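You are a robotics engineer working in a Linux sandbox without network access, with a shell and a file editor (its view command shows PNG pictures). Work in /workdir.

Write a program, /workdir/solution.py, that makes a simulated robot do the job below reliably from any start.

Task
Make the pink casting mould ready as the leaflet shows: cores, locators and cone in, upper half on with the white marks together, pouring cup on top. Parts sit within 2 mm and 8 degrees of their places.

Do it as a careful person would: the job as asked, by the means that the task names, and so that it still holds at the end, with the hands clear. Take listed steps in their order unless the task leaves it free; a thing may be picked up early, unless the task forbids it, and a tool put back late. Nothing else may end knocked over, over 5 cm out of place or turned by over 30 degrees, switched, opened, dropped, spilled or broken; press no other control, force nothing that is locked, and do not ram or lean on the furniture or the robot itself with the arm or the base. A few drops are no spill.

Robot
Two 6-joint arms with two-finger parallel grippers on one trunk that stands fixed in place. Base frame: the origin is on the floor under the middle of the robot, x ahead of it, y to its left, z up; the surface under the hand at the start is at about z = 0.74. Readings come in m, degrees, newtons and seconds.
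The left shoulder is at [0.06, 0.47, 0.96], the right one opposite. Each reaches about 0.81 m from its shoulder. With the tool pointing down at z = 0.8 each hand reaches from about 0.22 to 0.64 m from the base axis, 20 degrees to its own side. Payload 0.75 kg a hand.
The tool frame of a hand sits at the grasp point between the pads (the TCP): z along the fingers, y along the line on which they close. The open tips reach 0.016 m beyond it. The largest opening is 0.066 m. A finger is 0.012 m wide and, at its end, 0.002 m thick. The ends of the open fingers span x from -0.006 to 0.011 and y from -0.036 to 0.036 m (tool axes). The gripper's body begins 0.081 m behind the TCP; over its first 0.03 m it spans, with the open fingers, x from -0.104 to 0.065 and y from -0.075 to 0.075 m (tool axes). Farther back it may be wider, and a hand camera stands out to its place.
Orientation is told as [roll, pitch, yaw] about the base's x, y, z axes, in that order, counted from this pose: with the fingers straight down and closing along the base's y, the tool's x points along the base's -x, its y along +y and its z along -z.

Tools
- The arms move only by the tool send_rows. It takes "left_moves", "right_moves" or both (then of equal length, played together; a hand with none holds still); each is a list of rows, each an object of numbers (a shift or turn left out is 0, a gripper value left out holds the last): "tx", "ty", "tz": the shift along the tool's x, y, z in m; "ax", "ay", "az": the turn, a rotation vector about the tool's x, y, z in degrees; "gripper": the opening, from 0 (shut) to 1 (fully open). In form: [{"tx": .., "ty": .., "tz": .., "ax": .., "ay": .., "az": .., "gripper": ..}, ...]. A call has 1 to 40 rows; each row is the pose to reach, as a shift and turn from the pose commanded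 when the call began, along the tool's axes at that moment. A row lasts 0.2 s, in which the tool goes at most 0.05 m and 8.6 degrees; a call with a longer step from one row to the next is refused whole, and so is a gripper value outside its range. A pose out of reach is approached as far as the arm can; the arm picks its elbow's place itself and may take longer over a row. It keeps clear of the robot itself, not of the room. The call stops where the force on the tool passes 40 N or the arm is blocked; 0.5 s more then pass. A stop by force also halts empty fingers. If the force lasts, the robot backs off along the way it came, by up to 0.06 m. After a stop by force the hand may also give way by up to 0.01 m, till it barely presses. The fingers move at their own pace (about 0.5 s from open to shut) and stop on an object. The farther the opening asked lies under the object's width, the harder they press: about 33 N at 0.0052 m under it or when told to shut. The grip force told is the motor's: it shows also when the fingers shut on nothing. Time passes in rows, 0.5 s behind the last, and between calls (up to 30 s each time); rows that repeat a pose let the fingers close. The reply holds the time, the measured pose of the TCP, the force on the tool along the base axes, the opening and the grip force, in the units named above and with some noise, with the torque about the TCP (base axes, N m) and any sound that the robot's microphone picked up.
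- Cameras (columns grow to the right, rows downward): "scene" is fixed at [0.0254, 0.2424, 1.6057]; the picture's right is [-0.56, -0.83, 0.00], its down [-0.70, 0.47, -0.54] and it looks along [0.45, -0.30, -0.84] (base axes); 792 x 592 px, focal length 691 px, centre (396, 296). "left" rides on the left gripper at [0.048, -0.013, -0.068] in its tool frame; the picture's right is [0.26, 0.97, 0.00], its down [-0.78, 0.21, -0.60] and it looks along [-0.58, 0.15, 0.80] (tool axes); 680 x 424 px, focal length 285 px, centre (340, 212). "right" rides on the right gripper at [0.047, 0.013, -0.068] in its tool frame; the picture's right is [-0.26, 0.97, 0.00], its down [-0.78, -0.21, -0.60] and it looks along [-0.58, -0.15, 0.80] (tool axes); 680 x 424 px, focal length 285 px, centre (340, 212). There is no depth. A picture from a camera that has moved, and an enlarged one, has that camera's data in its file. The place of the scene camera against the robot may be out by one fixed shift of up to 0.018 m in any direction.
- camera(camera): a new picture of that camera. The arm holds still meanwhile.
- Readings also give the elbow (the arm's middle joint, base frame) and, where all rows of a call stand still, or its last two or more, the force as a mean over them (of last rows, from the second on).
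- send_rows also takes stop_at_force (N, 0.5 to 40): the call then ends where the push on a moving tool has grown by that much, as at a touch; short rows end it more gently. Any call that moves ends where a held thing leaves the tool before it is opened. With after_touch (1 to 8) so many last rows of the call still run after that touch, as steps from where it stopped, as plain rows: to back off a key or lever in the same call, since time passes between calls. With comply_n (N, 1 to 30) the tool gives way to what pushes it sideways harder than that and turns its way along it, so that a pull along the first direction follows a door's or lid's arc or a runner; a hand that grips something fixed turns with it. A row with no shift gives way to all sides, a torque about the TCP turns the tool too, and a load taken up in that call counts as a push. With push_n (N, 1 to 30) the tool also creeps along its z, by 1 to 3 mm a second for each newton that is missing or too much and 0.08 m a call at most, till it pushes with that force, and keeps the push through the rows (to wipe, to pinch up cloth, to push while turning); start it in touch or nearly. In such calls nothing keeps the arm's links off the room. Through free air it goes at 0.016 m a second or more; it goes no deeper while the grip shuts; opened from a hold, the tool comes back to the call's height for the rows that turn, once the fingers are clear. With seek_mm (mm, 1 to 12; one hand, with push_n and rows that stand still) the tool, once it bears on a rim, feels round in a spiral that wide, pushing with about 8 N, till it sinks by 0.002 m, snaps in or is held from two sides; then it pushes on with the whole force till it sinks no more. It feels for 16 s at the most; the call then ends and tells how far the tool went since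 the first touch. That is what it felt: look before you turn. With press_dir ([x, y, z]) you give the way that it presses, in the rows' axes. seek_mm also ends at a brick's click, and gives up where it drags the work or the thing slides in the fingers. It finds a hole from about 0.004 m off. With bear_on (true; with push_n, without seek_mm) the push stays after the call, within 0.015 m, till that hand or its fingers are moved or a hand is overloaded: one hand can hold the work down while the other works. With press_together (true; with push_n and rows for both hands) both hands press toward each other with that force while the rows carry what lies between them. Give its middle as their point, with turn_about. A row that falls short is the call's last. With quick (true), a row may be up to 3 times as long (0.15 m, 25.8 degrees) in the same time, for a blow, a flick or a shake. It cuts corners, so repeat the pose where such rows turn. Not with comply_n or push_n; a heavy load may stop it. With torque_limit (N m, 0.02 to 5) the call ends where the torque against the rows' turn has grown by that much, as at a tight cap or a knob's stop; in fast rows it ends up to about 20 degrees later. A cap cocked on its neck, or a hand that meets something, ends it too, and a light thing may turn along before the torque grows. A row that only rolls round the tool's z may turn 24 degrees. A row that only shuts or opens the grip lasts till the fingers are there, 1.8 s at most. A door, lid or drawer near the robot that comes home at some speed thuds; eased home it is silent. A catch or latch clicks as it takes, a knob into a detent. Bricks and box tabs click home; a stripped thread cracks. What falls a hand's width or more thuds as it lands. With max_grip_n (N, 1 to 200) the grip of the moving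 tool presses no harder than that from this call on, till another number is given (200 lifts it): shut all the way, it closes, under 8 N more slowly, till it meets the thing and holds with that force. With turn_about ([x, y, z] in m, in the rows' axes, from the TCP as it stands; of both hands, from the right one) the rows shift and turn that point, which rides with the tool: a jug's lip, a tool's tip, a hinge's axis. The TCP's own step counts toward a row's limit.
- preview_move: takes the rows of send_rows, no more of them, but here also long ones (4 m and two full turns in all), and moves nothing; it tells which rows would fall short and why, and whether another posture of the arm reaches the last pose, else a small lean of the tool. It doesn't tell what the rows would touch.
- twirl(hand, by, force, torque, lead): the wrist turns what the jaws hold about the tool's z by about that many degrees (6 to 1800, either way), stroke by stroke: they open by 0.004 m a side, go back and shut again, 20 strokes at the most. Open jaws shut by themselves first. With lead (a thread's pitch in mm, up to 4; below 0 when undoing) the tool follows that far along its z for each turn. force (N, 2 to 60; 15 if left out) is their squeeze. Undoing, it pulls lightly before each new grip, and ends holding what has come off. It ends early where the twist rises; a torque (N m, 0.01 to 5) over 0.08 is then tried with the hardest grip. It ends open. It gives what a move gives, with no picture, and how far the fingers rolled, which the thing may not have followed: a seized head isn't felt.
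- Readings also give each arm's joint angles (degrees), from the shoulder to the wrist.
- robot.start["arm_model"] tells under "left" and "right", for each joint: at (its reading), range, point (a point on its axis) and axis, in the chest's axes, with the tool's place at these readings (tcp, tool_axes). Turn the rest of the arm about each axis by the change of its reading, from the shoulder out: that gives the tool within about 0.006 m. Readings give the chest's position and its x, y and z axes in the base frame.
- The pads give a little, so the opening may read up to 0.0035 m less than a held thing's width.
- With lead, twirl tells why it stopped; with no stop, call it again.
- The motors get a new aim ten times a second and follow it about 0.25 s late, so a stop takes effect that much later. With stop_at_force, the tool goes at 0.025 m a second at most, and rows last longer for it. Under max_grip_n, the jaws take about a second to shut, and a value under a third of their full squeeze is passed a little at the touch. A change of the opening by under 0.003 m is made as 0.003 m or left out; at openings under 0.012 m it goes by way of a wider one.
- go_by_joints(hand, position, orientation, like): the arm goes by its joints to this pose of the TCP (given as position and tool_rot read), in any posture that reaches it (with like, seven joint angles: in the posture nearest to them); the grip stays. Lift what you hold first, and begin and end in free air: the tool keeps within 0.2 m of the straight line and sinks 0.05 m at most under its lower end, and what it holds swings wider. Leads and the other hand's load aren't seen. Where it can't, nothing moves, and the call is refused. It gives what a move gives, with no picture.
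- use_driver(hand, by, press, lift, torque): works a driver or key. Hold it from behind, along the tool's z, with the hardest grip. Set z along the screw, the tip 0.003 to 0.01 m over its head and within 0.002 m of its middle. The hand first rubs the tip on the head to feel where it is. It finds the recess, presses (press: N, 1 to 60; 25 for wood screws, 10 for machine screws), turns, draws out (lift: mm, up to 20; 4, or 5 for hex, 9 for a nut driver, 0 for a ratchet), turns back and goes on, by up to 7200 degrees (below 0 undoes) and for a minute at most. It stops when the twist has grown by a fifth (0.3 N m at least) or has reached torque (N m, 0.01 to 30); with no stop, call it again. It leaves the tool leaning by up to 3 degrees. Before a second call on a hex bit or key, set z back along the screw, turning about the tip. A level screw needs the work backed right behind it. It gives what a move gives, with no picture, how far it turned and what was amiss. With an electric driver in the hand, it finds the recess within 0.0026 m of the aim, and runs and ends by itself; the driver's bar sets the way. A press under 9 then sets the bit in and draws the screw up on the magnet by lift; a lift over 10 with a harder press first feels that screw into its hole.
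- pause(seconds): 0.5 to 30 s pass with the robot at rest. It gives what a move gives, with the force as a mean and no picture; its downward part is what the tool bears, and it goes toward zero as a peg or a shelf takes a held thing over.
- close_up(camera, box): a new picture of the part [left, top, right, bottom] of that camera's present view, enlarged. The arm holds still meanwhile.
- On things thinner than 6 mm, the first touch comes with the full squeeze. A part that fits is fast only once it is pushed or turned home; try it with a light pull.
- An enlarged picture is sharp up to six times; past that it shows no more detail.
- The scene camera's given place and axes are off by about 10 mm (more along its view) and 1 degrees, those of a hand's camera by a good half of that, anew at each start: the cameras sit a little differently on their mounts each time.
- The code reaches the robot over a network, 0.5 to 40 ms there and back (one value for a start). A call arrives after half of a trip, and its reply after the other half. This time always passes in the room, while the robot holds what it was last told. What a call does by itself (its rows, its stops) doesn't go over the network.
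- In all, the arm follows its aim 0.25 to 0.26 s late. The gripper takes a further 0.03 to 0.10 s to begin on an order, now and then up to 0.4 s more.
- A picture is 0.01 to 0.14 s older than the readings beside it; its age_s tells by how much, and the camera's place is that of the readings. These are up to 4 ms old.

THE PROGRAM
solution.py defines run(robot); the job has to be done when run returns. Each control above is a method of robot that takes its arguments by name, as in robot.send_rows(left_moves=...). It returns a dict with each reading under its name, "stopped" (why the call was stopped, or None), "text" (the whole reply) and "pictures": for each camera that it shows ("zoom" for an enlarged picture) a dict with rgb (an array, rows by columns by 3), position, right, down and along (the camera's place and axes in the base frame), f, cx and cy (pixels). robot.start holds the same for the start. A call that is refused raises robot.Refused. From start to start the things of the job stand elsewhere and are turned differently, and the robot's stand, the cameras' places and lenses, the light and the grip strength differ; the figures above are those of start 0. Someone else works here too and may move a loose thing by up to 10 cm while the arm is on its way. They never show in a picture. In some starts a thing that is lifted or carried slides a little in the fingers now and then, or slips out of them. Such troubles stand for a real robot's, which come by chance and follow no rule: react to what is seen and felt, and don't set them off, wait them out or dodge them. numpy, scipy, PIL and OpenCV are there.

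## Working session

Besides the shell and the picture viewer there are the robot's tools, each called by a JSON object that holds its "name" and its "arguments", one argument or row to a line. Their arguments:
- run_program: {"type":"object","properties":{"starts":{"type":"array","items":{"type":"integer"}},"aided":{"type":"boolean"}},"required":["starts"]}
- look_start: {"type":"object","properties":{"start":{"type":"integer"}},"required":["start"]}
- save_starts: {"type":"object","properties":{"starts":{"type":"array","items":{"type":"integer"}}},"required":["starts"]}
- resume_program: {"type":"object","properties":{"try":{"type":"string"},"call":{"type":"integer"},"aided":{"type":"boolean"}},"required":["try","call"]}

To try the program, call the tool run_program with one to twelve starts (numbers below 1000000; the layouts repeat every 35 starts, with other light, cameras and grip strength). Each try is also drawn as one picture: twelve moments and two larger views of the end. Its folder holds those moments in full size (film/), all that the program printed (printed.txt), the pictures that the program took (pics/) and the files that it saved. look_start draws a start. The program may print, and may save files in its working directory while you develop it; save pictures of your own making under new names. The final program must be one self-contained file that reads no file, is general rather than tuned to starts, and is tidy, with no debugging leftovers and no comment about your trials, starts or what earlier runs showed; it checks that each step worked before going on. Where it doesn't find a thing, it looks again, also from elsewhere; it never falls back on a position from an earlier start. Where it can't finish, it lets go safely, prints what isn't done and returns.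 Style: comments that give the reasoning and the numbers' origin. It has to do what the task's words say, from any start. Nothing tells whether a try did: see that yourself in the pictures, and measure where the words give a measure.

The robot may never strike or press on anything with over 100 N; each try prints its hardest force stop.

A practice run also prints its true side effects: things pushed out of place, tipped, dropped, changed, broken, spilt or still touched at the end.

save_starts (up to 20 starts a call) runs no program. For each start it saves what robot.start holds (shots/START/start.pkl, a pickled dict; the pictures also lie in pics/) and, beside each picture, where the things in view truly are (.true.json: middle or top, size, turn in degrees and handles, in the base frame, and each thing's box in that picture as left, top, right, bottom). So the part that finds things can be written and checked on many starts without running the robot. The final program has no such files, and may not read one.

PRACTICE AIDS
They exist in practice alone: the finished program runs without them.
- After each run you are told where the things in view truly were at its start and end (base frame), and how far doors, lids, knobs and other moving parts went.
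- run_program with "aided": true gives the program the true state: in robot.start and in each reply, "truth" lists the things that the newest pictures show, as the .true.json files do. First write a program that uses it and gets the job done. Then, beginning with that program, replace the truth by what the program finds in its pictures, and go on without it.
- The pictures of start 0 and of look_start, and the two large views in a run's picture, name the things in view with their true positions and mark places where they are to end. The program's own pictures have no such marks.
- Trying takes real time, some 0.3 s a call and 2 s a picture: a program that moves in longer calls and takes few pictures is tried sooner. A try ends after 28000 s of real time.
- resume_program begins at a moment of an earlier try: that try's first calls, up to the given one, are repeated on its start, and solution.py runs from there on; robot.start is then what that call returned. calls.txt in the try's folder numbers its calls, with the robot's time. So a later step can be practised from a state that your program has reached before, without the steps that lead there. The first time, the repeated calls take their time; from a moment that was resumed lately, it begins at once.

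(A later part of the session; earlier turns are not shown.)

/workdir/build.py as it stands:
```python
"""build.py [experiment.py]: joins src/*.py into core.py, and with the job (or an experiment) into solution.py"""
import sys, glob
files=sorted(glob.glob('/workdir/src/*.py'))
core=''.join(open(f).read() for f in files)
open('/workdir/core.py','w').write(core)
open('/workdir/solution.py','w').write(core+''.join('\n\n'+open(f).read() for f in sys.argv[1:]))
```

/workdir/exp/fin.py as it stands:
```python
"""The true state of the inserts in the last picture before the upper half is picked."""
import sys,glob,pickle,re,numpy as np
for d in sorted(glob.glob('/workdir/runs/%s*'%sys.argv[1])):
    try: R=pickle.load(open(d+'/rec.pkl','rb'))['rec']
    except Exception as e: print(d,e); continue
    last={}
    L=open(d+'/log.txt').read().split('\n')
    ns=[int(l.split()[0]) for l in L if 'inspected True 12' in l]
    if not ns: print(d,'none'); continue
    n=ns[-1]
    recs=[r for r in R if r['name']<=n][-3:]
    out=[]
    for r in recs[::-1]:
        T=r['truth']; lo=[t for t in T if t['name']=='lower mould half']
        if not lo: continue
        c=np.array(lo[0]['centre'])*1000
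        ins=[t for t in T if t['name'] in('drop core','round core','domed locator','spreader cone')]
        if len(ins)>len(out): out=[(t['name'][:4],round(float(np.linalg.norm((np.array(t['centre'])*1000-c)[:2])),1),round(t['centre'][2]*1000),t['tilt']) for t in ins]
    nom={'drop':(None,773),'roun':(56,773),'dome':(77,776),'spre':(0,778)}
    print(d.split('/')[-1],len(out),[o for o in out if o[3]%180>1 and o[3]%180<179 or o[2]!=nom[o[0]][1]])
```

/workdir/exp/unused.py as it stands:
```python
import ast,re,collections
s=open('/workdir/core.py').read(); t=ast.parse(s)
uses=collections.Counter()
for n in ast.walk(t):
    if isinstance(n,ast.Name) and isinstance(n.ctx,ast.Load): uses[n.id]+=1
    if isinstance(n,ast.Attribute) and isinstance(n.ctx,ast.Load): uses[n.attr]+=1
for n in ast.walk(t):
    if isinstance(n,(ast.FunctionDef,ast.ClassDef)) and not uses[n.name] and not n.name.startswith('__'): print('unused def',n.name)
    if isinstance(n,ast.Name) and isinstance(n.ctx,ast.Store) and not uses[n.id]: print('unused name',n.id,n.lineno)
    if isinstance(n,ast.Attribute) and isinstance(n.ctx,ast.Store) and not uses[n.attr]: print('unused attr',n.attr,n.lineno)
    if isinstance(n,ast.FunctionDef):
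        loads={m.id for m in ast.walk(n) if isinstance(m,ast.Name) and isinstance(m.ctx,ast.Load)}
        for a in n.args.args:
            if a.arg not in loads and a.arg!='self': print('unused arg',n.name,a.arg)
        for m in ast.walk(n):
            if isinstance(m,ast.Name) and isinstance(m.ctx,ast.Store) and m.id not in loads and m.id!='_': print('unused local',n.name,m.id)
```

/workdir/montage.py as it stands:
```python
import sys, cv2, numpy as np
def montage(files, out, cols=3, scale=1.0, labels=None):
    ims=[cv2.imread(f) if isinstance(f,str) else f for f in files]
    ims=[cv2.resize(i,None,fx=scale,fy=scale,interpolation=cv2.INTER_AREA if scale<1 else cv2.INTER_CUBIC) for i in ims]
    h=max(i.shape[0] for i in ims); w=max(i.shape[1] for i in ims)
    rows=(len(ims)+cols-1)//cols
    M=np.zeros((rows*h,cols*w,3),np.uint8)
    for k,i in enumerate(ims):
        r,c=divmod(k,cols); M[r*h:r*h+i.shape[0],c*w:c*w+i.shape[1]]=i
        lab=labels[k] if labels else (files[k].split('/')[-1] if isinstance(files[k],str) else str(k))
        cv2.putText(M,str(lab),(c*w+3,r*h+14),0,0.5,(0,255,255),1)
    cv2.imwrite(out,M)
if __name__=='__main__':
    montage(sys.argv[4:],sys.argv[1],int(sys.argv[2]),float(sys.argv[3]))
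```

{"name": "resume_program", "arguments": {
  "try": "034_start126",
  "call": 472,
  "aided": true
}}

```text
start 126: the program ran to its end; ended at 2287 s after 857 calls; force stops 0; side effects: none; picture: runs/035_start126/film.png
truly, at the start (base frame, m): lower mould half middle [0.41, -0.073, 0.762], turned -90.0 degrees; drop core middle [0.332, 0.062, 0.763], turned -80.0 degrees; drop core middle [0.519, -0.139, 0.763], turned -9.0 degrees; drop core middle [0.47, 0.116, 0.763], turned 108.0 degrees; drop core middle [0.365, 0.1, 0.763], turned 19.0 degrees; round core middle [0.27, 0.023, 0.751], turned -92.0 degrees; round core middle [0.331, 0.147, 0.763], turned -25.0 degrees; round core middle [0.298, 0.139, 0.763], turned -49.0 degrees; round core middle [0.434, 0.062, 0.763], turned -90.0 degrees; domed locator middle [0.362, 0.236, 0.762], turned 109.0 degrees; domed locator middle [0.389, 0.045, 0.762], turned 11.0 degrees; domed locator middle [0.239, 0.09, 0.747], turned 91.0 degrees; spreader cone middle [0.549, 0.094, 0.752], turned 81.0 degrees; upper mould half middle [0.41, -0.298, 0.773], turned -55.0 degrees; pouring cup middle [0.445, 0.17, 0.775], turned 8.0 degrees; mould board middle [0.41, -0.073, 0.753], turned -90.0 degrees
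truly, at the end (base frame, m): lower mould half middle [0.414, -0.075, 0.762], turned -89.0 degrees; spreader cone middle [0.414, -0.075, 0.778], turned -5.0 degrees; upper mould half middle [0.414, -0.075, 0.793], turned -89.0 degrees; pouring cup middle [0.414, -0.075, 0.823], turned 0.0 degrees; folded work t-shirt middle [0.422, 0.441, 0.769], turned -89.0 degrees; folded work t-shirt middle [0.428, 0.433, 0.749], turned -91.0 degrees; polishing cloth middle [0.458, -0.547, 0.756], its own corners [[0.374, -0.513, 0.741], [0.354, -0.595, 0.742], [0.524, -0.545, 0.741], [0.495, -0.422, 0.741]], 32% lying open
121 missing {'round core': 4, 'locator': 3}
201 missing {'round core': 4, 'locator': 2}
257 ASIDE drop core
263 LOSE drop core [ 332. -199.  764.] lean 90
383 missing {'round core': 4, 'locator': 1}
531 missing {'round core': 2}
720 ASIDE pouring cup
856 END 2706s cpu 126s pics 289 d1 d1.01 d1.01 r1 r1.01 l1 l3.13 u1 p1
```

```bash
cd /workdir; grep -E "recognise|PICK|SET DOWN|INSERT|missing|survey|ASIDE|LOSE" runs/035_start126/log.txt | cut -c1-105 | grep -vE "0\.(0|1)[0-9] TRUE" | awk '$1<260 || $1>530' | head -90; ./py exp/fin.py 035
```

```text
  44 survey 12 ()
  83   recognise drop core [ 377. -111.  774.] lean 93 0.31 TRUE [ 1.5 -4.  -0.7] t0
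  88   recognise cone [413. -80. 778.] lean 2 0.49 TRUE [ 0.5 -0.4 -0.1] t0
  93   recognise drop core [450. -44. 773.] lean 3 0.34 TRUE [-1.5 -1.6 -0.2] t0
  98   recognise drop core [ 449. -116.  776.] lean 2 0.40 TRUE [-0.7 -0.1 -2.7] t0
 108   recognise locator [484. 200. 768.] lean 85 0.38 TRUE [-122.2   41.6   -5.5] t0
 112   recognise pouring cup [376. 221. 776.] lean 0 0.74 TRUE [-4.8 -0.1 -1.3] t0
 119   recognise drop core [378. -41. 773.] lean 10 0.35 TRUE [ 0.9 -4.1 -0.3] t0
 121 missing {'round core': 4, 'locator': 3}
 121 survey 12 ()
 169   recognise locator [367. 242. 764.] lean 2 0.83 TRUE [-5.2 -0.2 -1.6] t0
 174   recognise locator [483. 199. 767.] lean 85 0.33 TRUE [-121.6   42.2   -4.8] t0
 201 missing {'round core': 4, 'locator': 2}
 201 PICK drop core [ 449. -116.  776.] lean 2 right tilt 2 camdown roll 0 width 12.7 
 210 INSERT drop core [-36.8  36.8 -10. ] tilt 2 camdown
 225 PICK drop core [378. -41. 773.] lean 10 right tilt 10 camup roll 9 width 12.7 
 232 INSERT drop core [ 36.8 -36.8 -10. ] tilt 2 camup
 250 PICK drop core [ 377. -111.  774.] lean 93 right tilt 1 camup roll 0 width 12.8 PINCH
 257 ASIDE drop core
 258 SET DOWN drop core [ 330. -200.  758.] lean 90 tilt 2
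 531 missing {'round core': 2}
 531 survey 12 (0.12,)
 614   recognise pouring cup [648.  95. 768.] lean 86 0.22 TRUE [-276.7  125.4    6.7] t0
 625   recognise round core [356. -78. 776.] lean 3 0.54 TRUE [ 0.4 -1.3 -2.9] t0
 643   recognise round core [ 411. -136.  773.] lean 3 0.55 TRUE [ 0.5  0.  -0.3] t0
 643 missing {}
 643 PICK round core [356. -78. 776.] lean 3 right tilt 3 camup roll 0 width 14.0 
 651 INSERT round core [ 56.   0. -10.] tilt 1 camup
 665 PICK round core [413. -24. 776.] lean 0 right tilt 5 camup roll 0 width 14.0 
 672 INSERT round core [  0. -56. -10.] tilt 3 camup
 688 PICK locator [ 484. -107.  779.] lean 8 right tilt 3 camdown roll 0 width 13.9 
 695 INSERT locator [72.4 26.3 -6. ] tilt 4 camdown
 712 PICK pouring cup [376. 221. 775.] lean 0 left tilt 0 camup roll -0 width 52.0 PINCH
 720 ASIDE pouring cup
 721 SET DOWN pouring cup [240. 210. 763.] lean 0 tilt 0
 726 LOSE pouring cup [240. 210. 763.] lean 0
 731   recognise pouring cup [240. 210. 764.] lean 0 0.62 TRUE [-3.8 -2.1 -1. ] t0
 731 PICK locator [367. 242. 762.] lean 0 left tilt 45 camdown roll 0 width 13.9 
 740 INSERT locator [-72.4  26.3  -6. ] tilt 45 camdown
 793 PICK upper half [ 412. -304.  773.] lean 0 right tilt 10 camup roll 0 width 43.4 
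 802 INSERT upper half [0. 0. 0.] tilt 10 camup
 819 LOSE upper half [418. -81. 793.] lean 0
 824 PICK pouring cup [240. 210. 763.] lean 0 left tilt 25 camdown roll 0 width 52.0 
 833 INSERT pouring cup [ 0.  0. 28.] tilt 25 camdown
 848 LOSE pouring cup [418. -81. 823.] lean 0
035_start126 12 []
```

```bash
cd /workdir && python build.py && awk 'length>100' solution.py | head; ./py exp/unused.py; python -m pyflakes solution.py 2>/dev/null | head; grep -nE "truth|open\(|pickle|TODO|start [0-9]" solution.py; diff old/solution_clean_031.py solution.py | grep '^[>]' | cut -c1-104; mkdir -p old/036 && cp src/*.py old/036/ && cp solution.py old/solution_clean_036.py; md5sum solution.py
```

```text
unused def run
unused name _ 484
unused name _ 669
unused name _ 492
unused name _ 533
unused name _ 598
unused name _ 635
unused name _ 881
unused name _ 940
unused name _ 1127
unused name _ 1264
unused name _ 1264
unused name _ 1627
unused name _ 1752
unused name _ 1753
unused name _ 1945
unused name _ 1983
unused name _ 2031
unused name _ 2059
unused name _ 2240
unused name _ 2366
unused name _ 2411
unused name _ 2437
unused name _ 596
unused name _ 596
unused name _ 616
unused name _ 670
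unused name _ 670
unused name _ 824
unused name _ 824
unused name _ 1227
unused name _ 1361
unused name _ 1361
unused name _ 1369
unused name _ 499
unused name _ 776
unused name _ 309
unused name _ 777
unused name _ 2039
unused name _ 2032
>     """The patch of brass, steel or black nearest to a point; its area is 0 if there is none.
>     It may have to be like one from another side, where no part looks over six times as large.
>     """
> 
>     def __init__(self, view, point, like=None):
>         least, most = (max(like.area / 6, 35), 6 * like.area) if like else (35, np.inf)
>         for family in [like.family] if like else ([BRASS], [DARK, GREY, WHITE]):
>                 if least < area < most and distance < nearest:
>                     self.family, self.sight = family, (view, view.rays(middles[number]))
>     def paired(self, view, point):
>         """The patches of one thing in this patch's view and in another, or None."""
>         first, second = self, Patch(view, point, self)
>         if not second.area:
>             # This one may be just a shadow or a glint beside the part.
>             second = Patch(view, point)
>             first = Patch(self.view, point, second) if second.area else second
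>         return [first, second] if first.area else None
> 
>     def loosen_mould(self):
>         """A part that is pushed in can drag the lower half along by about a chamfer's width."""
>         self.doubt[28:, 28:] += np.diag([2.0, 2.0, 2.0])**2
> 
> # Points around a half's white mark, which also runs down its side, in the frame of its underside.
> AROUND_MARK = np.vstack([WHITE_MARK + [0, 0, MOULD_THICKNESS], WHITE_MARK + [12, 0, 0]])
>                 on_mark = view.cover(carry(half, AROUND_MARK), 2 * view.scale(origin(half))) > 0
>     def halves(self):
>         """The frames of the known halves' undersides."""
>         uppers = [part.frame for part in self.parts() if part.kind is UPPER]
>         return [self.mould @ shift(z=-MOULD_THICKNESS), *uppers]
> 
>         # A part that isn't on the map may get knocked, so any such is looked for a second time.
>         for _ in range(2):
>             if any(self.missing(kind) for kind in LEAFLET_ORDER):
>                 self.survey(SURVEY_POINTS)
>         self.bench.take_in([self.masked(view, self.parts()) for view in views], self.halves())
>     def patches_at(self, point):
>         """How what lies at the point shows from two sides, or None; a tall part may hide a side."""
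>         arm, views, first = self.arm_for(point), [], None
>         for _ in range(4):
>             if not self.look_at(arm, point, 170, 32, views):
>                 continue
>             view = self.masked(arm.picture(point, 100), self.parts())
>             # A white mark would pass for the end of a round core.
>             for half in self.halves():
>                 view.hide(carry(half, AROUND_MARK), 2 * view.scale(point))
>             views.append(view)
>             if first is None:
>                 first = Patch(view, point)
>                 if not first.area:
>                     break
>                 point = meeting_point([first.sight], point)
>             elif pair := first.paired(view, point):
>                 return pair
>         return None
> 
>         """See what lies at the point, and note it if it is a part."""
>         patches = self.patches_at(point)
>         if not patches:
>         point = meeting_point([patch.sight for patch in patches], point)
>         # Since a part last went home: the hand's poses in the grips tried, the steps left, and
>         # whether the cup has been moved out of the way.
>         self.grips, self.patience, self.cup_moved = [], 0, False
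>                 seated = len(self.scene.seated)
>                 self.grips, self.patience, self.cup_moved = [], 60, False
>         if kind is not UPPER and self.pinch_one_of(parts):
>             return
>         # The cup's rim can hide a part, or keep the fingers from it.
>         if kind is not CUP and not self.cup_moved:
>             self.cup_moved = True
>             if self.pinch_one_of(scene.lying_about(CUP)):
>                 return
>     def pinch_one_of(self, parts):
>         """Take one of these parts in any hold, so as to set it aside; False if none is in reach."""
>         for part in parts:
>             ground = self.scene.ground(without=part)
>             plan = plan_pinch(self.scene.arms, part.kind, part.frame, ground, self.grips)
>             if plan:
>                 (self.arm, hand, self.width), self.stages = plan, None
>                 self.pick(part, hand)
>                 return True
>         return False
> 
>             print(f"The {part.kind.name} is not where it was seen; looking for it.")
>             print(f"The fingers have missed the {part.kind.name}; looking for it.")
>             print(f"The {kind.name} has slipped out of the fingers; looking for it.")
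>         # Within 480 mm of a shoulder the hand can lean any way. 90 mm is clear of the old place.
>         way = length((spots - part.middle)[:, :2])
>         remoteness = (far.clip(0) / 60)**2 + way / 300 + 5 * (way < 90)
>         # The seated parts stand up to 18 mm over the top, and the upper half's rim dips by 24 mm
>         # if it swings 15 degrees in the fingers.
>         self.carry_over(expected @ seat, 42 if kind is UPPER else max(kind.depth, entry) + 22)
>         if kind is UPPER:
>             # It hides the lower half, so it goes by the look that was taken just before.
>             self.see_held()
>         elif self.see_mould() is None:
>         if kind in INSERTS:
>             self.scene.calibration.loosen_mould()
fe20e4375e1ee9f0f9749eb537f21566  solution.py
```

{"name": "run_program", "arguments": {
  "starts": [150,151,152,153,154,155,156,157,158,159,160,161]
}}

```text
start 150: the program ran to its end; ended at 776 s after 525 calls; force stops 0; side effects: none; picture: runs/036_start150/film.png
truly, at the start (base frame, m): lower mould half middle [0.41, -0.023, 0.762], turned -90.0 degrees; drop core middle [0.332, 0.112, 0.763], turned -80.0 degrees; drop core middle [0.298, 0.086, 0.763], turned -15.0 degrees; drop core middle [0.28, 0.22, 0.751], turned 150.0 degrees; drop core middle [0.542, 0.015, 0.751], turned 90.0 degrees; round core middle [0.273, 0.164, 0.751], turned 1.0 degrees; round core middle [0.424, 0.29, 0.763], turned 45.0 degrees; round core middle [0.446, 0.201, 0.763], turned 78.0 degrees; round core middle [0.43, 0.086, 0.763], turned 93.0 degrees; domed locator middle [0.343, 0.277, 0.762], turned 149.0 degrees; domed locator middle [0.382, 0.112, 0.762], turned -90.0 degrees; domed locator middle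 [0.386, 0.152, 0.762], turned -127.0 degrees; spreader cone middle [0.562, 0.1, 0.75], turned 53.0 degrees; upper mould half middle [0.436, -0.255, 0.773], turned 79.0 degrees; pouring cup middle [0.526, 0.228, 0.775], turned -112.0 degrees; mould board middle [0.41, -0.023, 0.753], turned -90.0 degrees
truly, at the end (base frame, m): lower mould half middle [0.415, -0.019, 0.762], turned -93.0 degrees; spreader cone middle [0.416, -0.019, 0.778], turned 142.0 degrees; upper mould half middle [0.416, -0.018, 0.793], turned -93.0 degrees; pouring cup middle [0.415, -0.018, 0.823], turned 142.0 degrees; folded work t-shirt middle [0.422, 0.491, 0.769], turned -89.0 degrees; folded work t-shirt middle [0.428, 0.483, 0.749], turned -91.0 degrees; polishing cloth middle [0.458, -0.497, 0.756], its own corners [[0.374, -0.463, 0.741], [0.354, -0.545, 0.742], [0.524, -0.495, 0.741], [0.495, -0.372, 0.741]], 32% lying open
The upper half has slipped out of the fingers; looking for it.

start 151: the program ran to its end; ended at 1147 s after 749 calls; force stops 0; side effects: none; picture: runs/036_start151/film.png
truly, at the start (base frame, m): lower mould half middle [0.46, -0.073, 0.762], turned -90.0 degrees; drop core middle [0.382, 0.062, 0.763], turned -80.0 degrees; drop core middle [0.59, 0.114, 0.751], turned -93.0 degrees; drop core middle [0.548, 0.186, 0.763], turned -79.0 degrees; drop core middle [0.576, 0.026, 0.763], turned 33.0 degrees; round core middle [0.323, -0.08, 0.747], turned -92.0 degrees; round core middle [0.478, 0.223, 0.763], turned -143.0 degrees; round core middle [0.605, 0.178, 0.747], turned -92.0 degrees; round core middle [0.494, 0.049, 0.763], turned 69.0 degrees; domed locator middle [0.353, 0.169, 0.762], turned 171.0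 degrees; domed locator middle [0.432, 0.062, 0.762], turned -90.0 degrees; domed locator middle [0.595, 0.084, 0.75], turned -142.0 degrees; spreader cone middle [0.536, 0.109, 0.764], turned -90.0 degrees; upper mould half middle [0.534, -0.314, 0.773], turned 90.0 degrees; pouring cup middle [0.45, 0.123, 0.775], turned -18.0 degrees; mould board middle [0.46, -0.073, 0.753], turned -90.0 degrees
truly, at the end (base frame, m): lower mould half middle [0.458, -0.073, 0.762], turned -89.0 degrees; upper mould half middle [0.458, -0.073, 0.793], turned -89.0 degrees; pouring cup middle [0.457, -0.073, 0.823], turned 52.0 degrees; folded work t-shirt middle [0.472, 0.441, 0.769], turned -89.0 degrees; folded work t-shirt middle [0.478, 0.433, 0.749], turned -91.0 degrees; polishing cloth middle [0.508, -0.547, 0.756], its own corners [[0.424, -0.513, 0.741], [0.404, -0.595, 0.742], [0.574, -0.545, 0.741], [0.545, -0.422, 0.741]], 32% lying open
The fingers have missed the drop core; looking for it.
The round core has slipped out of the fingers; looking for it.

start 152: the program ran to its end; ended at 824 s after 550 calls; force stops 0; side effects: none; picture: runs/036_start152/film.png
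truly, at the start (base frame, m): lower mould half middle [0.451, -0.03, 0.762], turned -90.0 degrees; drop core middle [0.375, 0.106, 0.763], turned -80.0 degrees; drop core middle [0.566, 0.126, 0.763], turned -138.0 degrees; drop core middle [0.461, 0.206, 0.763], turned 74.0 degrees; drop core middle [0.517, 0.098, 0.763], turned 9.0 degrees; round core middle [0.559, 0.093, 0.763], turned 35.0 degrees; round core middle [0.56, 0.188, 0.763], turned -91.0 degrees; round core middle [0.4, 0.245, 0.763], turned -160.0 degrees; round core middle [0.476, 0.105, 0.763], turned -90.0 degrees; domed locator middle [0.516, 0.206, 0.762], turned 37.0 degrees; domed locator middle [0.43, 0.117, 0.762], turned 89.0 degrees; domed locator middle [0.57, 0.059, 0.762], turned -123.0 degrees; spreader cone middle [0.528, 0.151, 0.764], turned -90.0 degrees; upper mould half middle [0.449, -0.255, 0.773], turned -55.0 degrees; pouring cup middle [0.57, 0.236, 0.775], turned -2.0 degrees; mould board middle [0.451, -0.03, 0.753], turned -90.0 degrees
truly, at the end (base frame, m): lower mould half middle [0.451, -0.031, 0.762], turned -91.0 degrees; spreader cone middle [0.452, -0.031, 0.778], turned -96.0 degrees; upper mould half middle [0.451, -0.031, 0.793], turned -90.0 degrees; pouring cup middle [0.451, -0.03, 0.823], turned 14.0 degrees; polishing cloth middle [0.508, -0.497, 0.756], its own corners [[0.424, -0.463, 0.741], [0.404, -0.545, 0.742], [0.574, -0.495, 0.741], [0.545, -0.372, 0.741]], 32% lying open

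start 153: the program ran to its end; ended at 834 s after 580 calls; force stops 0; side effects: none; picture: runs/036_start153/film.png
truly, at the start (base frame, m): lower mould half middle [0.381, -0.063, 0.762], turned 5.0 degrees; drop core middle [0.332, 0.062, 0.763], turned -80.0 degrees; drop core middle [0.488, 0.09, 0.763], turned 45.0 degrees; drop core middle [0.407, 0.19, 0.763], turned 16.0 degrees; drop core middle [0.546, 0.055, 0.751], turned -58.0 degrees; round core middle [0.359, 0.092, 0.763], turned 80.0 degrees; round core middle [0.434, 0.224, 0.763], turned 164.0 degrees; round core middle [0.403, 0.119, 0.763], turned 137.0 degrees; round core middle [0.434, 0.062, 0.763], turned -90.0 degrees; domed locator middle [0.431, 0.153, 0.762], turned -29.0 degrees; domed locator middle [0.396, 0.067, 0.762], turned -16.0 degrees; domed locator middle [0.3, 0.075, 0.762], turned -19.0 degrees; spreader cone middle [0.544, -0.102, 0.757], turned -82.0 degrees; upper mould half middle [0.41, -0.298, 0.773], turned -55.0 degrees; pouring cup middle [0.519, 0.175, 0.775], turned 115.0 degrees; mould board middle [0.41, -0.073, 0.753], turned -90.0 degrees
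truly, at the end (base frame, m): lower mould half middle [0.379, -0.064, 0.762], turned 3.0 degrees; spreader cone middle [0.379, -0.063, 0.778], turned -81.0 degrees; upper mould half middle [0.379, -0.063, 0.793], turned 3.0 degrees; pouring cup middle [0.379, -0.063, 0.823], turned 160.0 degrees; folded work t-shirt middle [0.422, 0.441, 0.769], turned -89.0 degrees; folded work t-shirt middle [0.428, 0.433, 0.749], turned -91.0 degrees; polishing cloth middle [0.458, -0.547, 0.756], its own corners [[0.374, -0.513, 0.741], [0.354, -0.595, 0.742], [0.524, -0.545, 0.741], [0.495, -0.422, 0.741]], 32% lying open

start 154: the program ran to its end; ended at 950 s after 606 calls; force stops 0; side effects: none; picture: runs/036_start154/film.png
truly, at the start (base frame, m): lower mould half middle [0.46, -0.073, 0.762], turned -90.0 degrees; drop core middle [0.382, 0.062, 0.763], turned -80.0 degrees; drop core middle [0.343, -0.078, 0.763], turned -126.0 degrees; drop core middle [0.36, 0.161, 0.763], turned -12.0 degrees; drop core middle [0.59, -0.031, 0.751], turned -56.0 degrees; round core middle [0.38, 0.109, 0.763], turned -90.0 degrees; round core middle [0.444, 0.212, 0.763], turned -60.0 degrees; round core middle [0.403, 0.204, 0.763], turned -126.0 degrees; round core middle [0.484, 0.062, 0.763], turned -90.0 degrees; domed locator middle [0.472, 0.171, 0.762], turned -176.0 degrees; domed locator middle [0.453, 0.069, 0.762], turned 131.0 degrees; domed locator middle [0.525, 0.065, 0.762], turned -159.0 degrees; spreader cone middle [0.325, -0.003, 0.757], turned 5.0 degrees; upper mould half middle [0.427, -0.296, 0.773], turned -79.0 degrees; pouring cup middle [0.572, 0.143, 0.775], turned 113.0 degrees; mould board middle [0.46, -0.073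, 0.753], turned -90.0 degrees
truly, at the end (base frame, m): lower mould half middle [0.46, -0.073, 0.762], turned -90.0 degrees; spreader cone middle [0.46, -0.073, 0.778], turned 63.0 degrees; upper mould half middle [0.46, -0.073, 0.793], turned -90.0 degrees; pouring cup middle [0.459, -0.072, 0.823], turned 80.0 degrees; folded work t-shirt middle [0.472, 0.441, 0.769], turned -89.0 degrees; folded work t-shirt middle [0.478, 0.433, 0.749], turned -91.0 degrees; polishing cloth middle [0.508, -0.547, 0.756], its own corners [[0.424, -0.513, 0.741], [0.404, -0.595, 0.742], [0.574, -0.545, 0.741], [0.545, -0.422, 0.741]], 32% lying open
The cone is not where it was seen; looking for it.

start 155: the program ran to its end; ended at 975 s after 617 calls; force stops 0; side effects: none; picture: runs/036_start155/film.png
truly, at the start (base frame, m): lower mould half middle [0.41, -0.023, 0.762], turned -90.0 degrees; drop core middle [0.332, 0.112, 0.763], turned -80.0 degrees; drop core middle [0.274, 0.093, 0.745], turned 98.0 degrees; drop core middle [0.353, 0.206, 0.763], turned -18.0 degrees; drop core middle [0.273, -0.076, 0.751], turned 107.0 degrees; round core middle [0.54, -0.052, 0.751], turned 31.0 degrees; round core middle [0.32, 0.218, 0.763], turned 128.0 degrees; round core middle [0.43, 0.272, 0.763], turned 51.0 degrees; round core middle [0.434, 0.112, 0.763], turned -90.0 degrees; domed locator middle [0.448, 0.208, 0.762], turned -1.0 degrees; domed locator middle [0.382, 0.112, 0.762], turned -90.0 degrees; domed locator middle [0.297, 0.159, 0.762], turned -27.0 degrees; spreader cone middle [0.562, -0.007, 0.75], turned -33.0 degrees; upper mould half middle [0.32, -0.258, 0.773], turned 95.0 degrees; pouring cup middle [0.48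, 0.257, 0.775], turned -90.0 degrees; mould board middle [0.41, -0.023, 0.753], turned -90.0 degrees
truly, at the end (base frame, m): lower mould half middle [0.41, -0.023, 0.762], turned -90.0 degrees; spreader cone middle [0.41, -0.022, 0.778], turned -169.0 degrees; upper mould half middle [0.411, -0.022, 0.793], turned -90.0 degrees; pouring cup middle [0.41, -0.021, 0.823], turned -124.0 degrees; folded work t-shirt middle [0.422, 0.491, 0.769], turned -89.0 degrees; folded work t-shirt middle [0.428, 0.483, 0.749], turned -91.0 degrees; polishing cloth middle [0.458, -0.497, 0.756], its own corners [[0.374, -0.463, 0.741], [0.354, -0.545, 0.742], [0.524, -0.495, 0.741], [0.495, -0.372, 0.741]], 32% lying open
The round core is not where it was seen; looking for it.

start 156: the program ran to its end; ended at 961 s after 639 calls; force stops 0; side effects: none; picture: runs/036_start156/film.png
truly, at the start (base frame, m): lower mould half middle [0.51, -0.073, 0.762], turned -90.0 degrees; drop core middle [0.444, 0.045, 0.763], turned 30.0 degrees; drop core middle [0.403, 0.088, 0.763], turned -172.0 degrees; drop core middle [0.458, 0.131, 0.763], turned -3.0 degrees; drop core middle [0.393, -0.028, 0.763], turned 133.0 degrees; round core middle [0.457, -0.199, 0.763], turned -116.0 degrees; round core middle [0.408, 0.147, 0.763], turned -130.0 degrees; round core middle [0.505, 0.116, 0.763], turned -70.0 degrees; round core middle [0.518, 0.066, 0.763], turned 153.0 degrees; domed locator middle [0.364, 0.202, 0.747], turned -90.0 degrees; domed locator middle [0.482, 0.062, 0.762], turned -90.0 degrees; domed locator middle [0.537, 0.112, 0.762], turned -50.0 degrees; spreader cone middle [0.618, 0.103, 0.764], turned -79.0 degrees;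 upper mould half middle [0.511, -0.326, 0.773], turned 90.0 degrees; pouring cup middle [0.654, 0.151, 0.76], turned 174.0 degrees; mould board middle [0.51, -0.073, 0.753], turned -90.0 degrees
truly, at the end (base frame, m): lower mould half middle [0.512, -0.076, 0.762], turned -90.0 degrees; drop core middle [0.547, -0.111, 0.773], turned 45.0 degrees; drop core middle [0.477, -0.041, 0.773], turned -135.0 degrees; drop core middle [0.547, -0.041, 0.773], turned 136.0 degrees; drop core middle [0.477, -0.111, 0.773], turned -45.0 degrees; round core middle [0.511, -0.132, 0.773], turned -85.0 degrees; round core middle [0.568, -0.076, 0.773], turned -127.0 degrees; round core middle [0.512, -0.02, 0.773], turned 170.0 degrees; domed locator middle [0.439, -0.102, 0.776], turned 40.0 degrees; domed locator middle [0.538, -0.003, 0.776], turned -33.0 degrees; spreader cone middle [0.511, -0.076, 0.778], turned -99.0 degrees; upper mould half middle [0.512, -0.075, 0.793], turned -90.0 degrees; pouring cup middle [0.512, -0.075, 0.823], turned -141.0 degrees; folded work t-shirt middle [0.522, 0.441, 0.769], turned -89.0 degrees; folded work t-shirt middle [0.528, 0.433, 0.749], turned -91.0 degrees; polishing cloth middle [0.558, -0.547, 0.756], its own corners [[0.474, -0.513, 0.741], [0.454, -0.595, 0.742], [0.624, -0.545, 0.741], [0.595, -0.422, 0.741]], 32% lying open

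start 157: the program ran to its end; ended at 1035 s after 682 calls; force stops 0; side effects: none; picture: runs/036_start157/film.png
truly, at the start (base frame, m): lower mould half middle [0.46, -0.073, 0.762], turned -90.0 degrees; drop core middle [0.382, 0.062, 0.763], turned -80.0 degrees; drop core middle [0.542, 0.097, 0.763], turned 138.0 degrees; drop core middle [0.344, 0.129, 0.763], turned 174.0 degrees; drop core middle [0.45, 0.107, 0.763], turned 103.0 degrees; round core middle [0.346, 0.007, 0.763], turned -2.0 degrees; round core middle [0.478, 0.234, 0.763], turned -118.0 degrees; round core middle [0.607, 0.158, 0.747], turned -91.0 degrees; round core middle [0.484, 0.062, 0.763], turned -90.0 degrees; domed locator middle [0.371, 0.204, 0.762], turned -98.0 degrees; domed locator middle [0.432, 0.062, 0.762], turned -90.0 degrees; domed locator middle [0.332, 0.049, 0.75], turned 100.0 degrees; spreader cone middle [0.595, 0.103, 0.757], turned 83.0 degrees; upper mould half middle [0.466, -0.273, 0.773], turned -180.0 degrees; pouring cup middle [0.53, 0.207, 0.775], turned -90.0 degrees; mould board middle [0.46, -0.073, 0.753], turned -90.0 degrees
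truly, at the end (base frame, m): lower mould half middle [0.461, -0.073, 0.762], turned -90.0 degrees; spreader cone middle [0.461, -0.073, 0.778], turned 70.0 degrees; upper mould half middle [0.462, -0.073, 0.793], turned -90.0 degrees; pouring cup middle [0.462, -0.073, 0.823], turned -161.0 degrees; folded work t-shirt middle [0.472, 0.441, 0.769], turned -89.0 degrees; folded work t-shirt middle [0.478, 0.433, 0.749], turned -91.0 degrees; polishing cloth middle [0.508, -0.547, 0.756], its own corners [[0.424, -0.513, 0.741], [0.404, -0.595, 0.742], [0.574, -0.545, 0.741], [0.545, -0.422, 0.741]], 32% lying open

start 158: the program ran to its end; ended at 762 s after 543 calls; force stops 0; side effects: none; picture: runs/036_start158/film.png
truly, at the start (base frame, m): lower mould half middle [0.395, -0.056, 0.762], turned -1.0 degrees; drop core middle [0.332, 0.062, 0.763], turned -80.0 degrees; drop core middle [0.368, 0.109, 0.763], turned -60.0 degrees; drop core middle [0.47, 0.125, 0.763], turned 119.0 degrees; drop core middle [0.276, -0.085, 0.751], turned -123.0 degrees; round core middle [0.33, 0.109, 0.763], turned -90.0 degrees; round core middle [0.383, 0.243, 0.763], turned -92.0 degrees; round core middle [0.417, 0.208, 0.763], turned -164.0 degrees; round core middle [0.434, 0.062, 0.763], turned -90.0 degrees; domed locator middle [0.529, 0.142, 0.762], turned -46.0 degrees; domed locator middle [0.382, 0.062, 0.762], turned -90.0 degrees; domed locator middle [0.55, -0.004, 0.75], turned 13.0 degrees; spreader cone middle [0.527, -0.135, 0.764], turned -28.0 degrees; upper mould half middle [0.425, -0.286, 0.773], turned -179.0 degrees; pouring cup middle [0.52, 0.202, 0.775], turned 90.0 degrees; folded work t-shirt middle [0.422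, 0.441, 0.769], turned -89.0 degrees
truly, at the end (base frame, m): lower mould half middle [0.395, -0.056, 0.762], turned -1.0 degrees; spreader cone middle [0.394, -0.056, 0.778], turned 1.0 degrees; upper mould half middle [0.394, -0.055, 0.793], turned -1.0 degrees; pouring cup middle [0.394, -0.055, 0.823], turned 133.0 degrees; folded work t-shirt middle [0.422, 0.441, 0.769], turned -89.0 degrees; folded work t-shirt middle [0.428, 0.433, 0.749], turned -91.0 degrees; polishing cloth middle [0.458, -0.547, 0.756], its own corners [[0.374, -0.513, 0.741], [0.354, -0.595, 0.742], [0.524, -0.545, 0.741], [0.495, -0.422, 0.741]], 32% lying open
The drop core is not where it was seen; looking for it.

start 159: the program ran to its end; ended at 1202 s after 752 calls; force stops 0; side effects: none; picture: runs/036_start159/film.png
truly, at the start (base frame, m): lower mould half middle [0.46, -0.073, 0.762], turned -90.0 degrees; drop core middle [0.382, 0.062, 0.763], turned -80.0 degrees; drop core middle [0.607, -0.099, 0.749], turned 110.0 degrees; drop core middle [0.606, 0.235, 0.749], turned 77.0 degrees; drop core middle [0.606, -0.04, 0.749], turned -89.0 degrees; round core middle [0.367, 0.093, 0.763], turned -138.0 degrees; round core middle [0.394, 0.211, 0.763], turned -9.0 degrees; round core middle [0.576, 0.144, 0.763], turned 105.0 degrees; round core middle [0.484, 0.062, 0.763], turned -90.0 degrees; domed locator middle [0.504, 0.146, 0.762], turned 34.0 degrees; domed locator middle [0.432, 0.062, 0.762], turned -90.0 degrees; domed locator middle [0.322, 0.008, 0.75], turned 22.0 degrees; spreader cone middle [0.575, 0.078, 0.764], turned 128.0 degrees; upper mould half middle [0.514, -0.287, 0.773], turned -100.0 degrees; pouring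 cup middle [0.53, 0.207, 0.775], turned -90.0 degrees; mould board middle [0.46, -0.073, 0.753], turned -90.0 degrees
truly, at the end (base frame, m): lower mould half middle [0.461, -0.073, 0.762], turned -90.0 degrees; spreader cone middle [0.461, -0.073, 0.778], turned 49.0 degrees; upper mould half middle [0.462, -0.073, 0.793], turned -90.0 degrees; pouring cup middle [0.462, -0.073, 0.823], turned -58.0 degrees; folded work t-shirt middle [0.472, 0.441, 0.769], turned -89.0 degrees; folded work t-shirt middle [0.478, 0.433, 0.749], turned -91.0 degrees; polishing cloth middle [0.508, -0.547, 0.756], its own corners [[0.424, -0.513, 0.741], [0.404, -0.595, 0.742], [0.574, -0.545, 0.741], [0.545, -0.422, 0.741]], 32% lying open
The drop core is not where it was seen; looking for it.
The fingers have missed the drop core; looking for it.

start 160: the program ran to its end; ended at 897 s after 605 calls; force stops 0; side effects: none; picture: runs/036_start160/film.png
truly, at the start (base frame, m): lower mould half middle [0.46, -0.023, 0.762], turned -90.0 degrees; drop core middle [0.382, 0.112, 0.763], turned -80.0 degrees; drop core middle [0.35, -0.046, 0.763], turned -2.0 degrees; drop core middle [0.53, 0.187, 0.763], turned 80.0 degrees; drop core middle [0.535, 0.103, 0.763], turned -161.0 degrees; round core middle [0.324, 0.058, 0.751], turned -58.0 degrees; round core middle [0.479, 0.205, 0.763], turned -120.0 degrees; round core middle [0.557, 0.278, 0.763], turned -23.0 degrees; round core middle [0.484, 0.112, 0.763], turned -90.0 degrees; domed locator middle [0.317, 0.208, 0.747], turned -80.0 degrees; domed locator middle [0.432, 0.112, 0.762], turned -90.0 degrees; domed locator middle [0.574, 0.006, 0.762], turned -40.0 degrees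; spreader cone middle [0.616, 0.137, 0.75], turned 114.0 degrees; upper mould half middle [0.486, -0.271, 0.773], turned 89.0 degrees; pouring cup middle [0.628, 0.224, 0.759], turned 90.0 degrees; mould board middle [0.46, -0.023, 0.753], turned -90.0 degrees
truly, at the end (base frame, m): lower mould half middle [0.457, -0.025, 0.762], turned -88.0 degrees; upper mould half middle [0.457, -0.026, 0.793], turned -88.0 degrees; pouring cup middle [0.457, -0.025, 0.823], turned 41.0 degrees; folded work t-shirt middle [0.472, 0.491, 0.769], turned -89.0 degrees; folded work t-shirt middle [0.478, 0.483, 0.749], turned -91.0 degrees; polishing cloth middle [0.508, -0.497, 0.756], its own corners [[0.424, -0.463, 0.741], [0.404, -0.545, 0.742], [0.574, -0.495, 0.741], [0.545, -0.372, 0.741]], 32% lying open

start 161: the program ran to its end; ended at 932 s after 585 calls; force stops 0; side effects: none; picture: runs/036_start161/film.png
truly, at the start (base frame, m): lower mould half middle [0.41, -0.073, 0.762], turned -90.0 degrees; drop core middle [0.332, 0.062, 0.763], turned -80.0 degrees; drop core middle [0.519, -0.139, 0.763], turned -9.0 degrees; drop core middle [0.47, 0.116, 0.763], turned 108.0 degrees; drop core middle [0.365, 0.1, 0.763], turned 19.0 degrees; round core middle [0.27, 0.023, 0.751], turned -92.0 degrees; round core middle [0.331, 0.147, 0.763], turned -25.0 degrees; round core middle [0.298, 0.139, 0.763], turned -49.0 degrees; round core middle [0.434, 0.062, 0.763], turned -90.0 degrees; domed locator middle [0.362, 0.236, 0.762], turned 109.0 degrees; domed locator middle [0.389, 0.045, 0.762], turned 11.0 degrees; domed locator middle [0.24, 0.09, 0.747], turned 91.0 degrees; spreader cone middle [0.549, 0.094, 0.752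], turned 81.0 degrees; upper mould half middle [0.41, -0.298, 0.773], turned -55.0 degrees; pouring cup middle [0.445, 0.17, 0.775], turned 8.0 degrees; folded work t-shirt middle [0.422, 0.441, 0.769], turned -89.0 degrees
truly, at the end (base frame, m): lower mould half middle [0.41, -0.073, 0.762], turned -90.0 degrees; spreader cone middle [0.41, -0.072, 0.778], turned 41.0 degrees; upper mould half middle [0.41, -0.072, 0.793], turned -90.0 degrees; pouring cup middle [0.41, -0.072, 0.823], turned 95.0 degrees; folded work t-shirt middle [0.422, 0.441, 0.769], turned -89.0 degrees; folded work t-shirt middle [0.428, 0.433, 0.749], turned -91.0 degrees; polishing cloth middle [0.458, -0.547, 0.756], its own corners [[0.374, -0.513, 0.741], [0.354, -0.595, 0.742], [0.524, -0.545, 0.741], [0.495, -0.422, 0.741]], 32% lying open
```

```bash
cd /workdir && cat exp/open.py && ./py exp/open.py 036
```

```text
"""open.py RUN: the last pictures of the open mould of each try, with the seats drawn in."""
from dev import *
import sys,json
ims=[];names=[]
for d in sorted(glob.glob('runs/%s_*'%sys.argv[1])):
    got=0
    for f in sorted(glob.glob(d+'/pics/*_zoom.png'),key=lambda s:int(os.path.basename(s).split('_')[0]))[::-1]:
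        p=json.load(open(f[:-3]+'json'))
        if not 330<p['f']<750: continue
        v=View(dict(p,rgb=cv2.imread(f)[...,::-1].copy()),given_place(p))
        try: g=find_lower_half(v,np.eye(4))
        except Exception: g=None
        if g is None: continue
        w=v.from_within(g[0]); im=bgr(v,.8); worst=0; turn=0
        for k in INSERTS:
            for s in k.seats:
                draw(im,w,Above(k.solid,ENTRIES[k]+1),s)
        c=w.pixels(np.zeros(3)).astype(int); r=int(100*w.scale(np.zeros(3)))
        im=cv2.getRectSubPix(im,(2*r,2*r),tuple(map(float,c))); ims.append(cv2.resize(im,(480,480))); names.append(d[-3:]+' '+os.path.basename(f)[:3]); break
    else: print('none',d)
montage(ims,'v/m.png',4,1,names)
```

View /workdir/v/m.png

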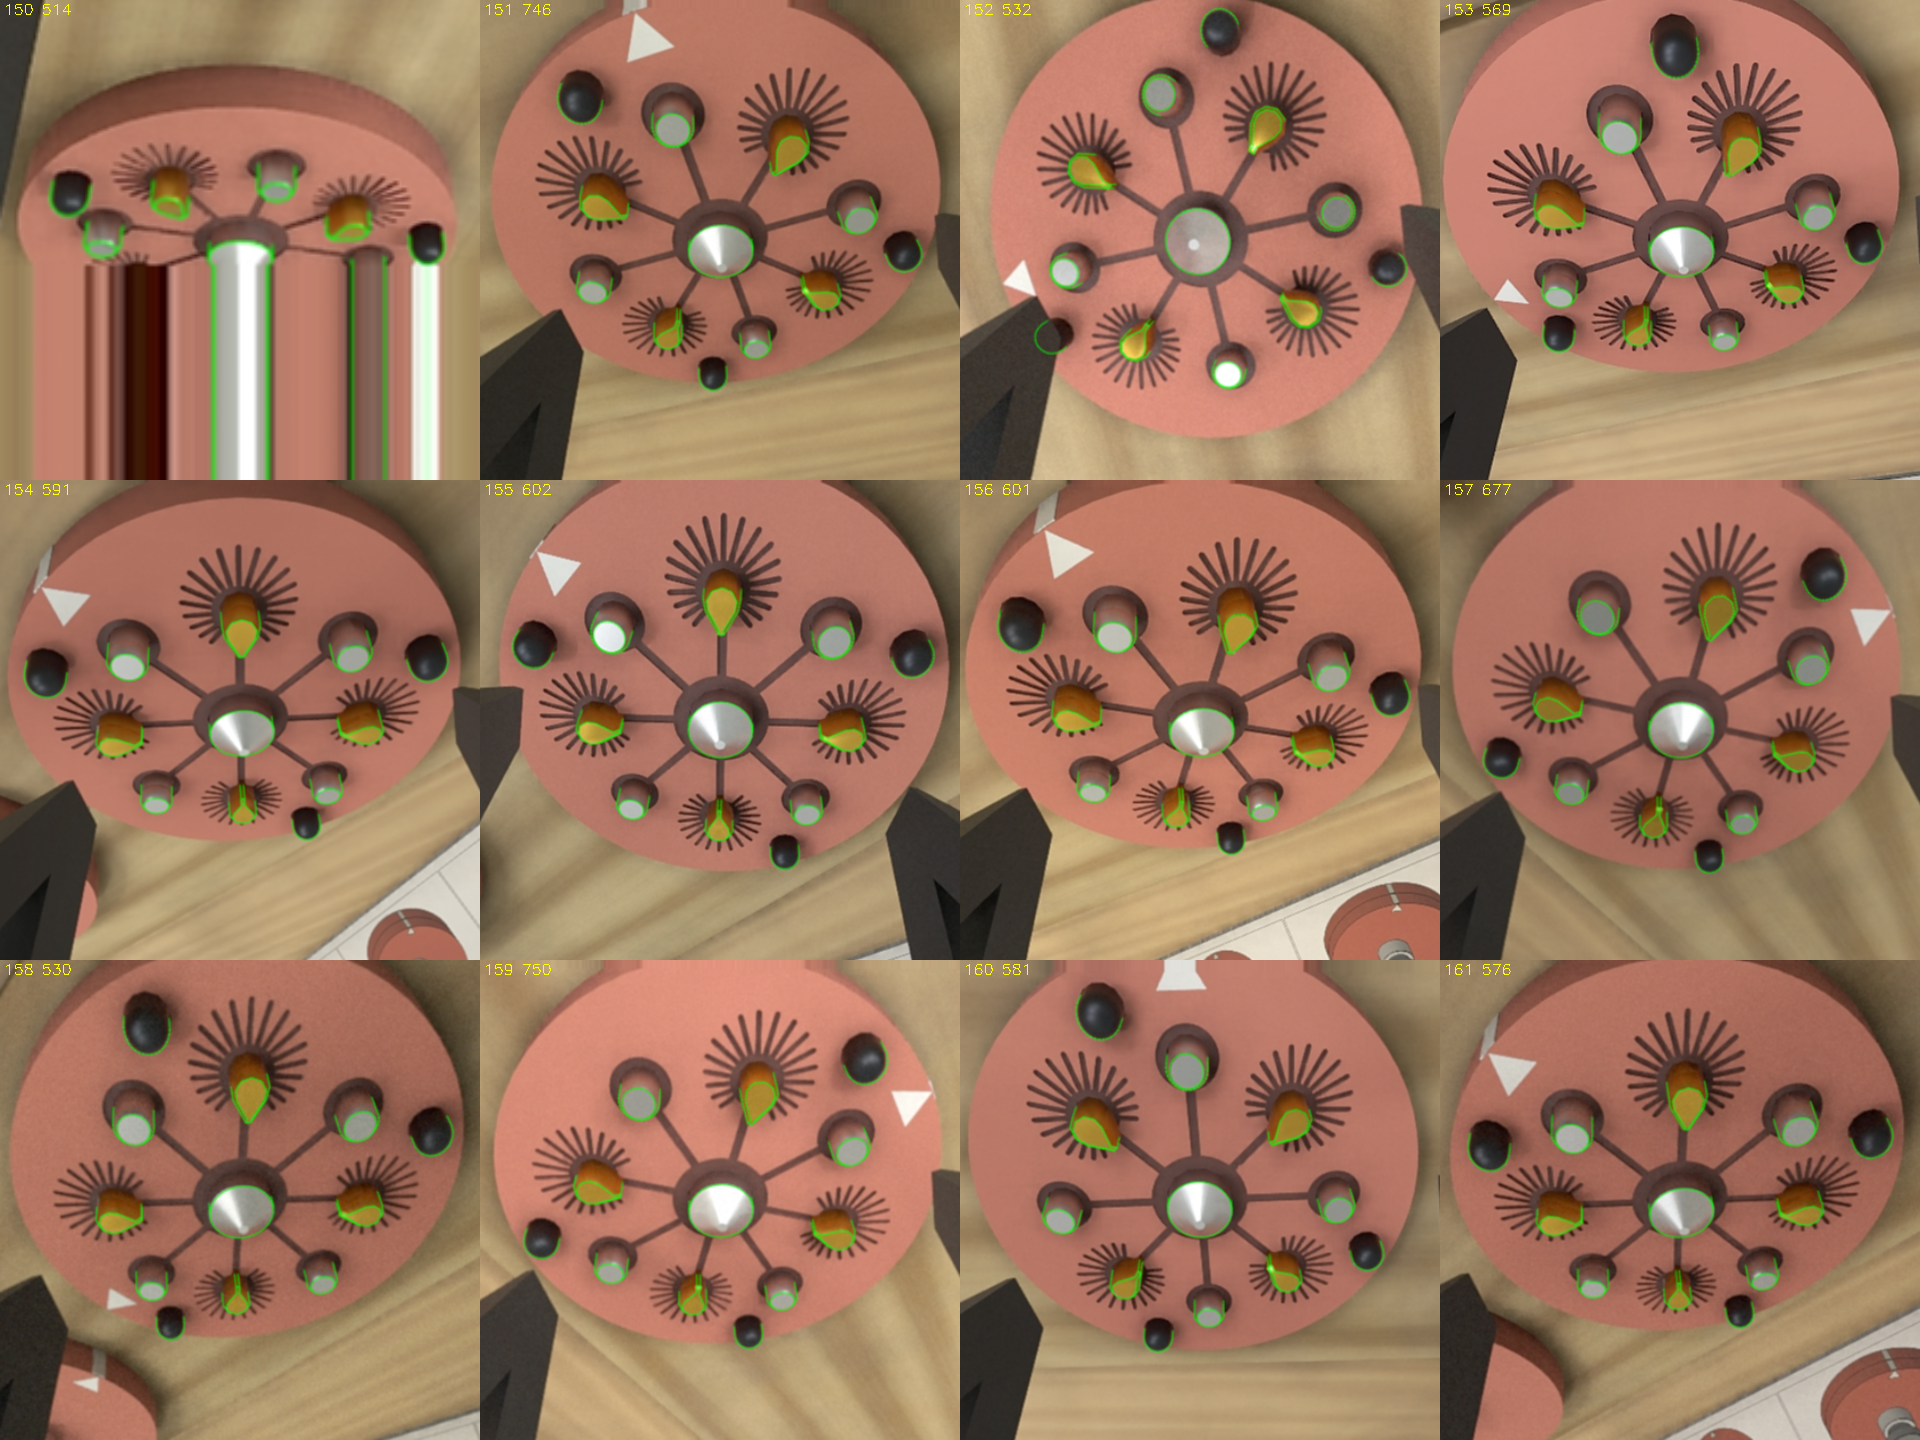

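View /workdir/runs/036_start150/film.png

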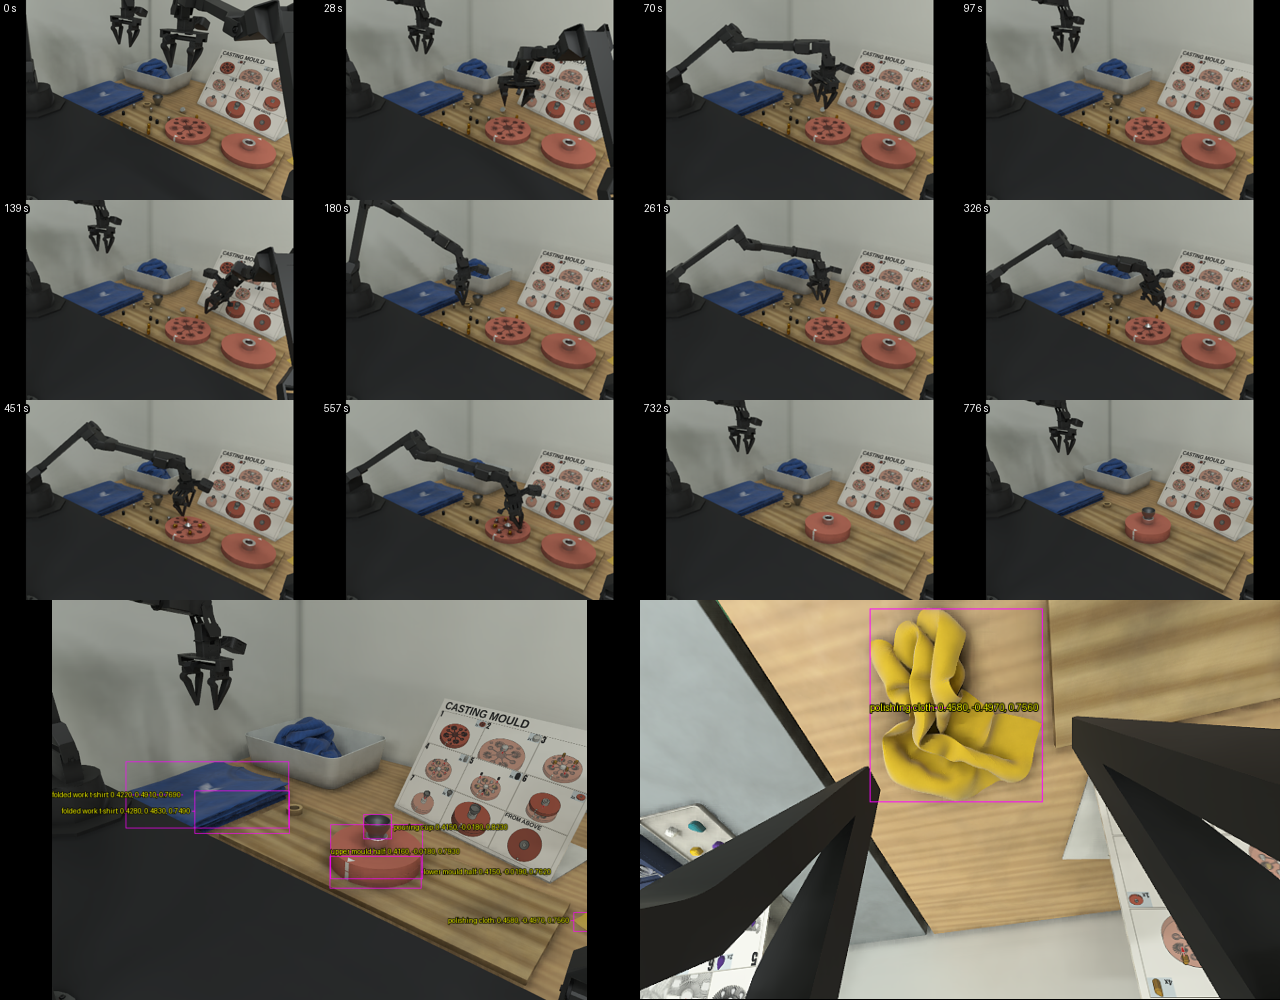

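```bash
cd /workdir && ls runs/036_start150/pics | grep png | tail -28 | tr '\n' ' '; cat > /tmp/m.py <<'EOF'
from dev import *
F=sorted(glob.glob('runs/036_start150/pics/*.png'),key=lambda s:int(os.path.basename(s).split('_')[0]))
F=[f for f in F if 488<=int(os.path.basename(f).split('_')[0])<=545][-16:]
montage([cv2.resize(cv2.imread(f),(680,424)) for f in F],'v/m.png',4,.65,[os.path.basename(f)[:3] for f in F])
EOF
./py /tmp/m.py
```

```text
467_left.png 472_zoom.png 477_zoom.png 480_left.png 482_zoom.png 483_left.png 489_zoom.png 493_left.png 495_zoom.png 499_zoom.png 503_right.png 511_zoom.png 514_zoom.png 517_right.png 523_right.png 526_right.png 528_right.png 534_right.png 539_zoom.png 542_zoom.png 547_zoom.png 554_zoom.png 557_left.png 559_zoom.png 560_left.png 564_zoom.png 569_zoom.png 572_zoom.png 
```

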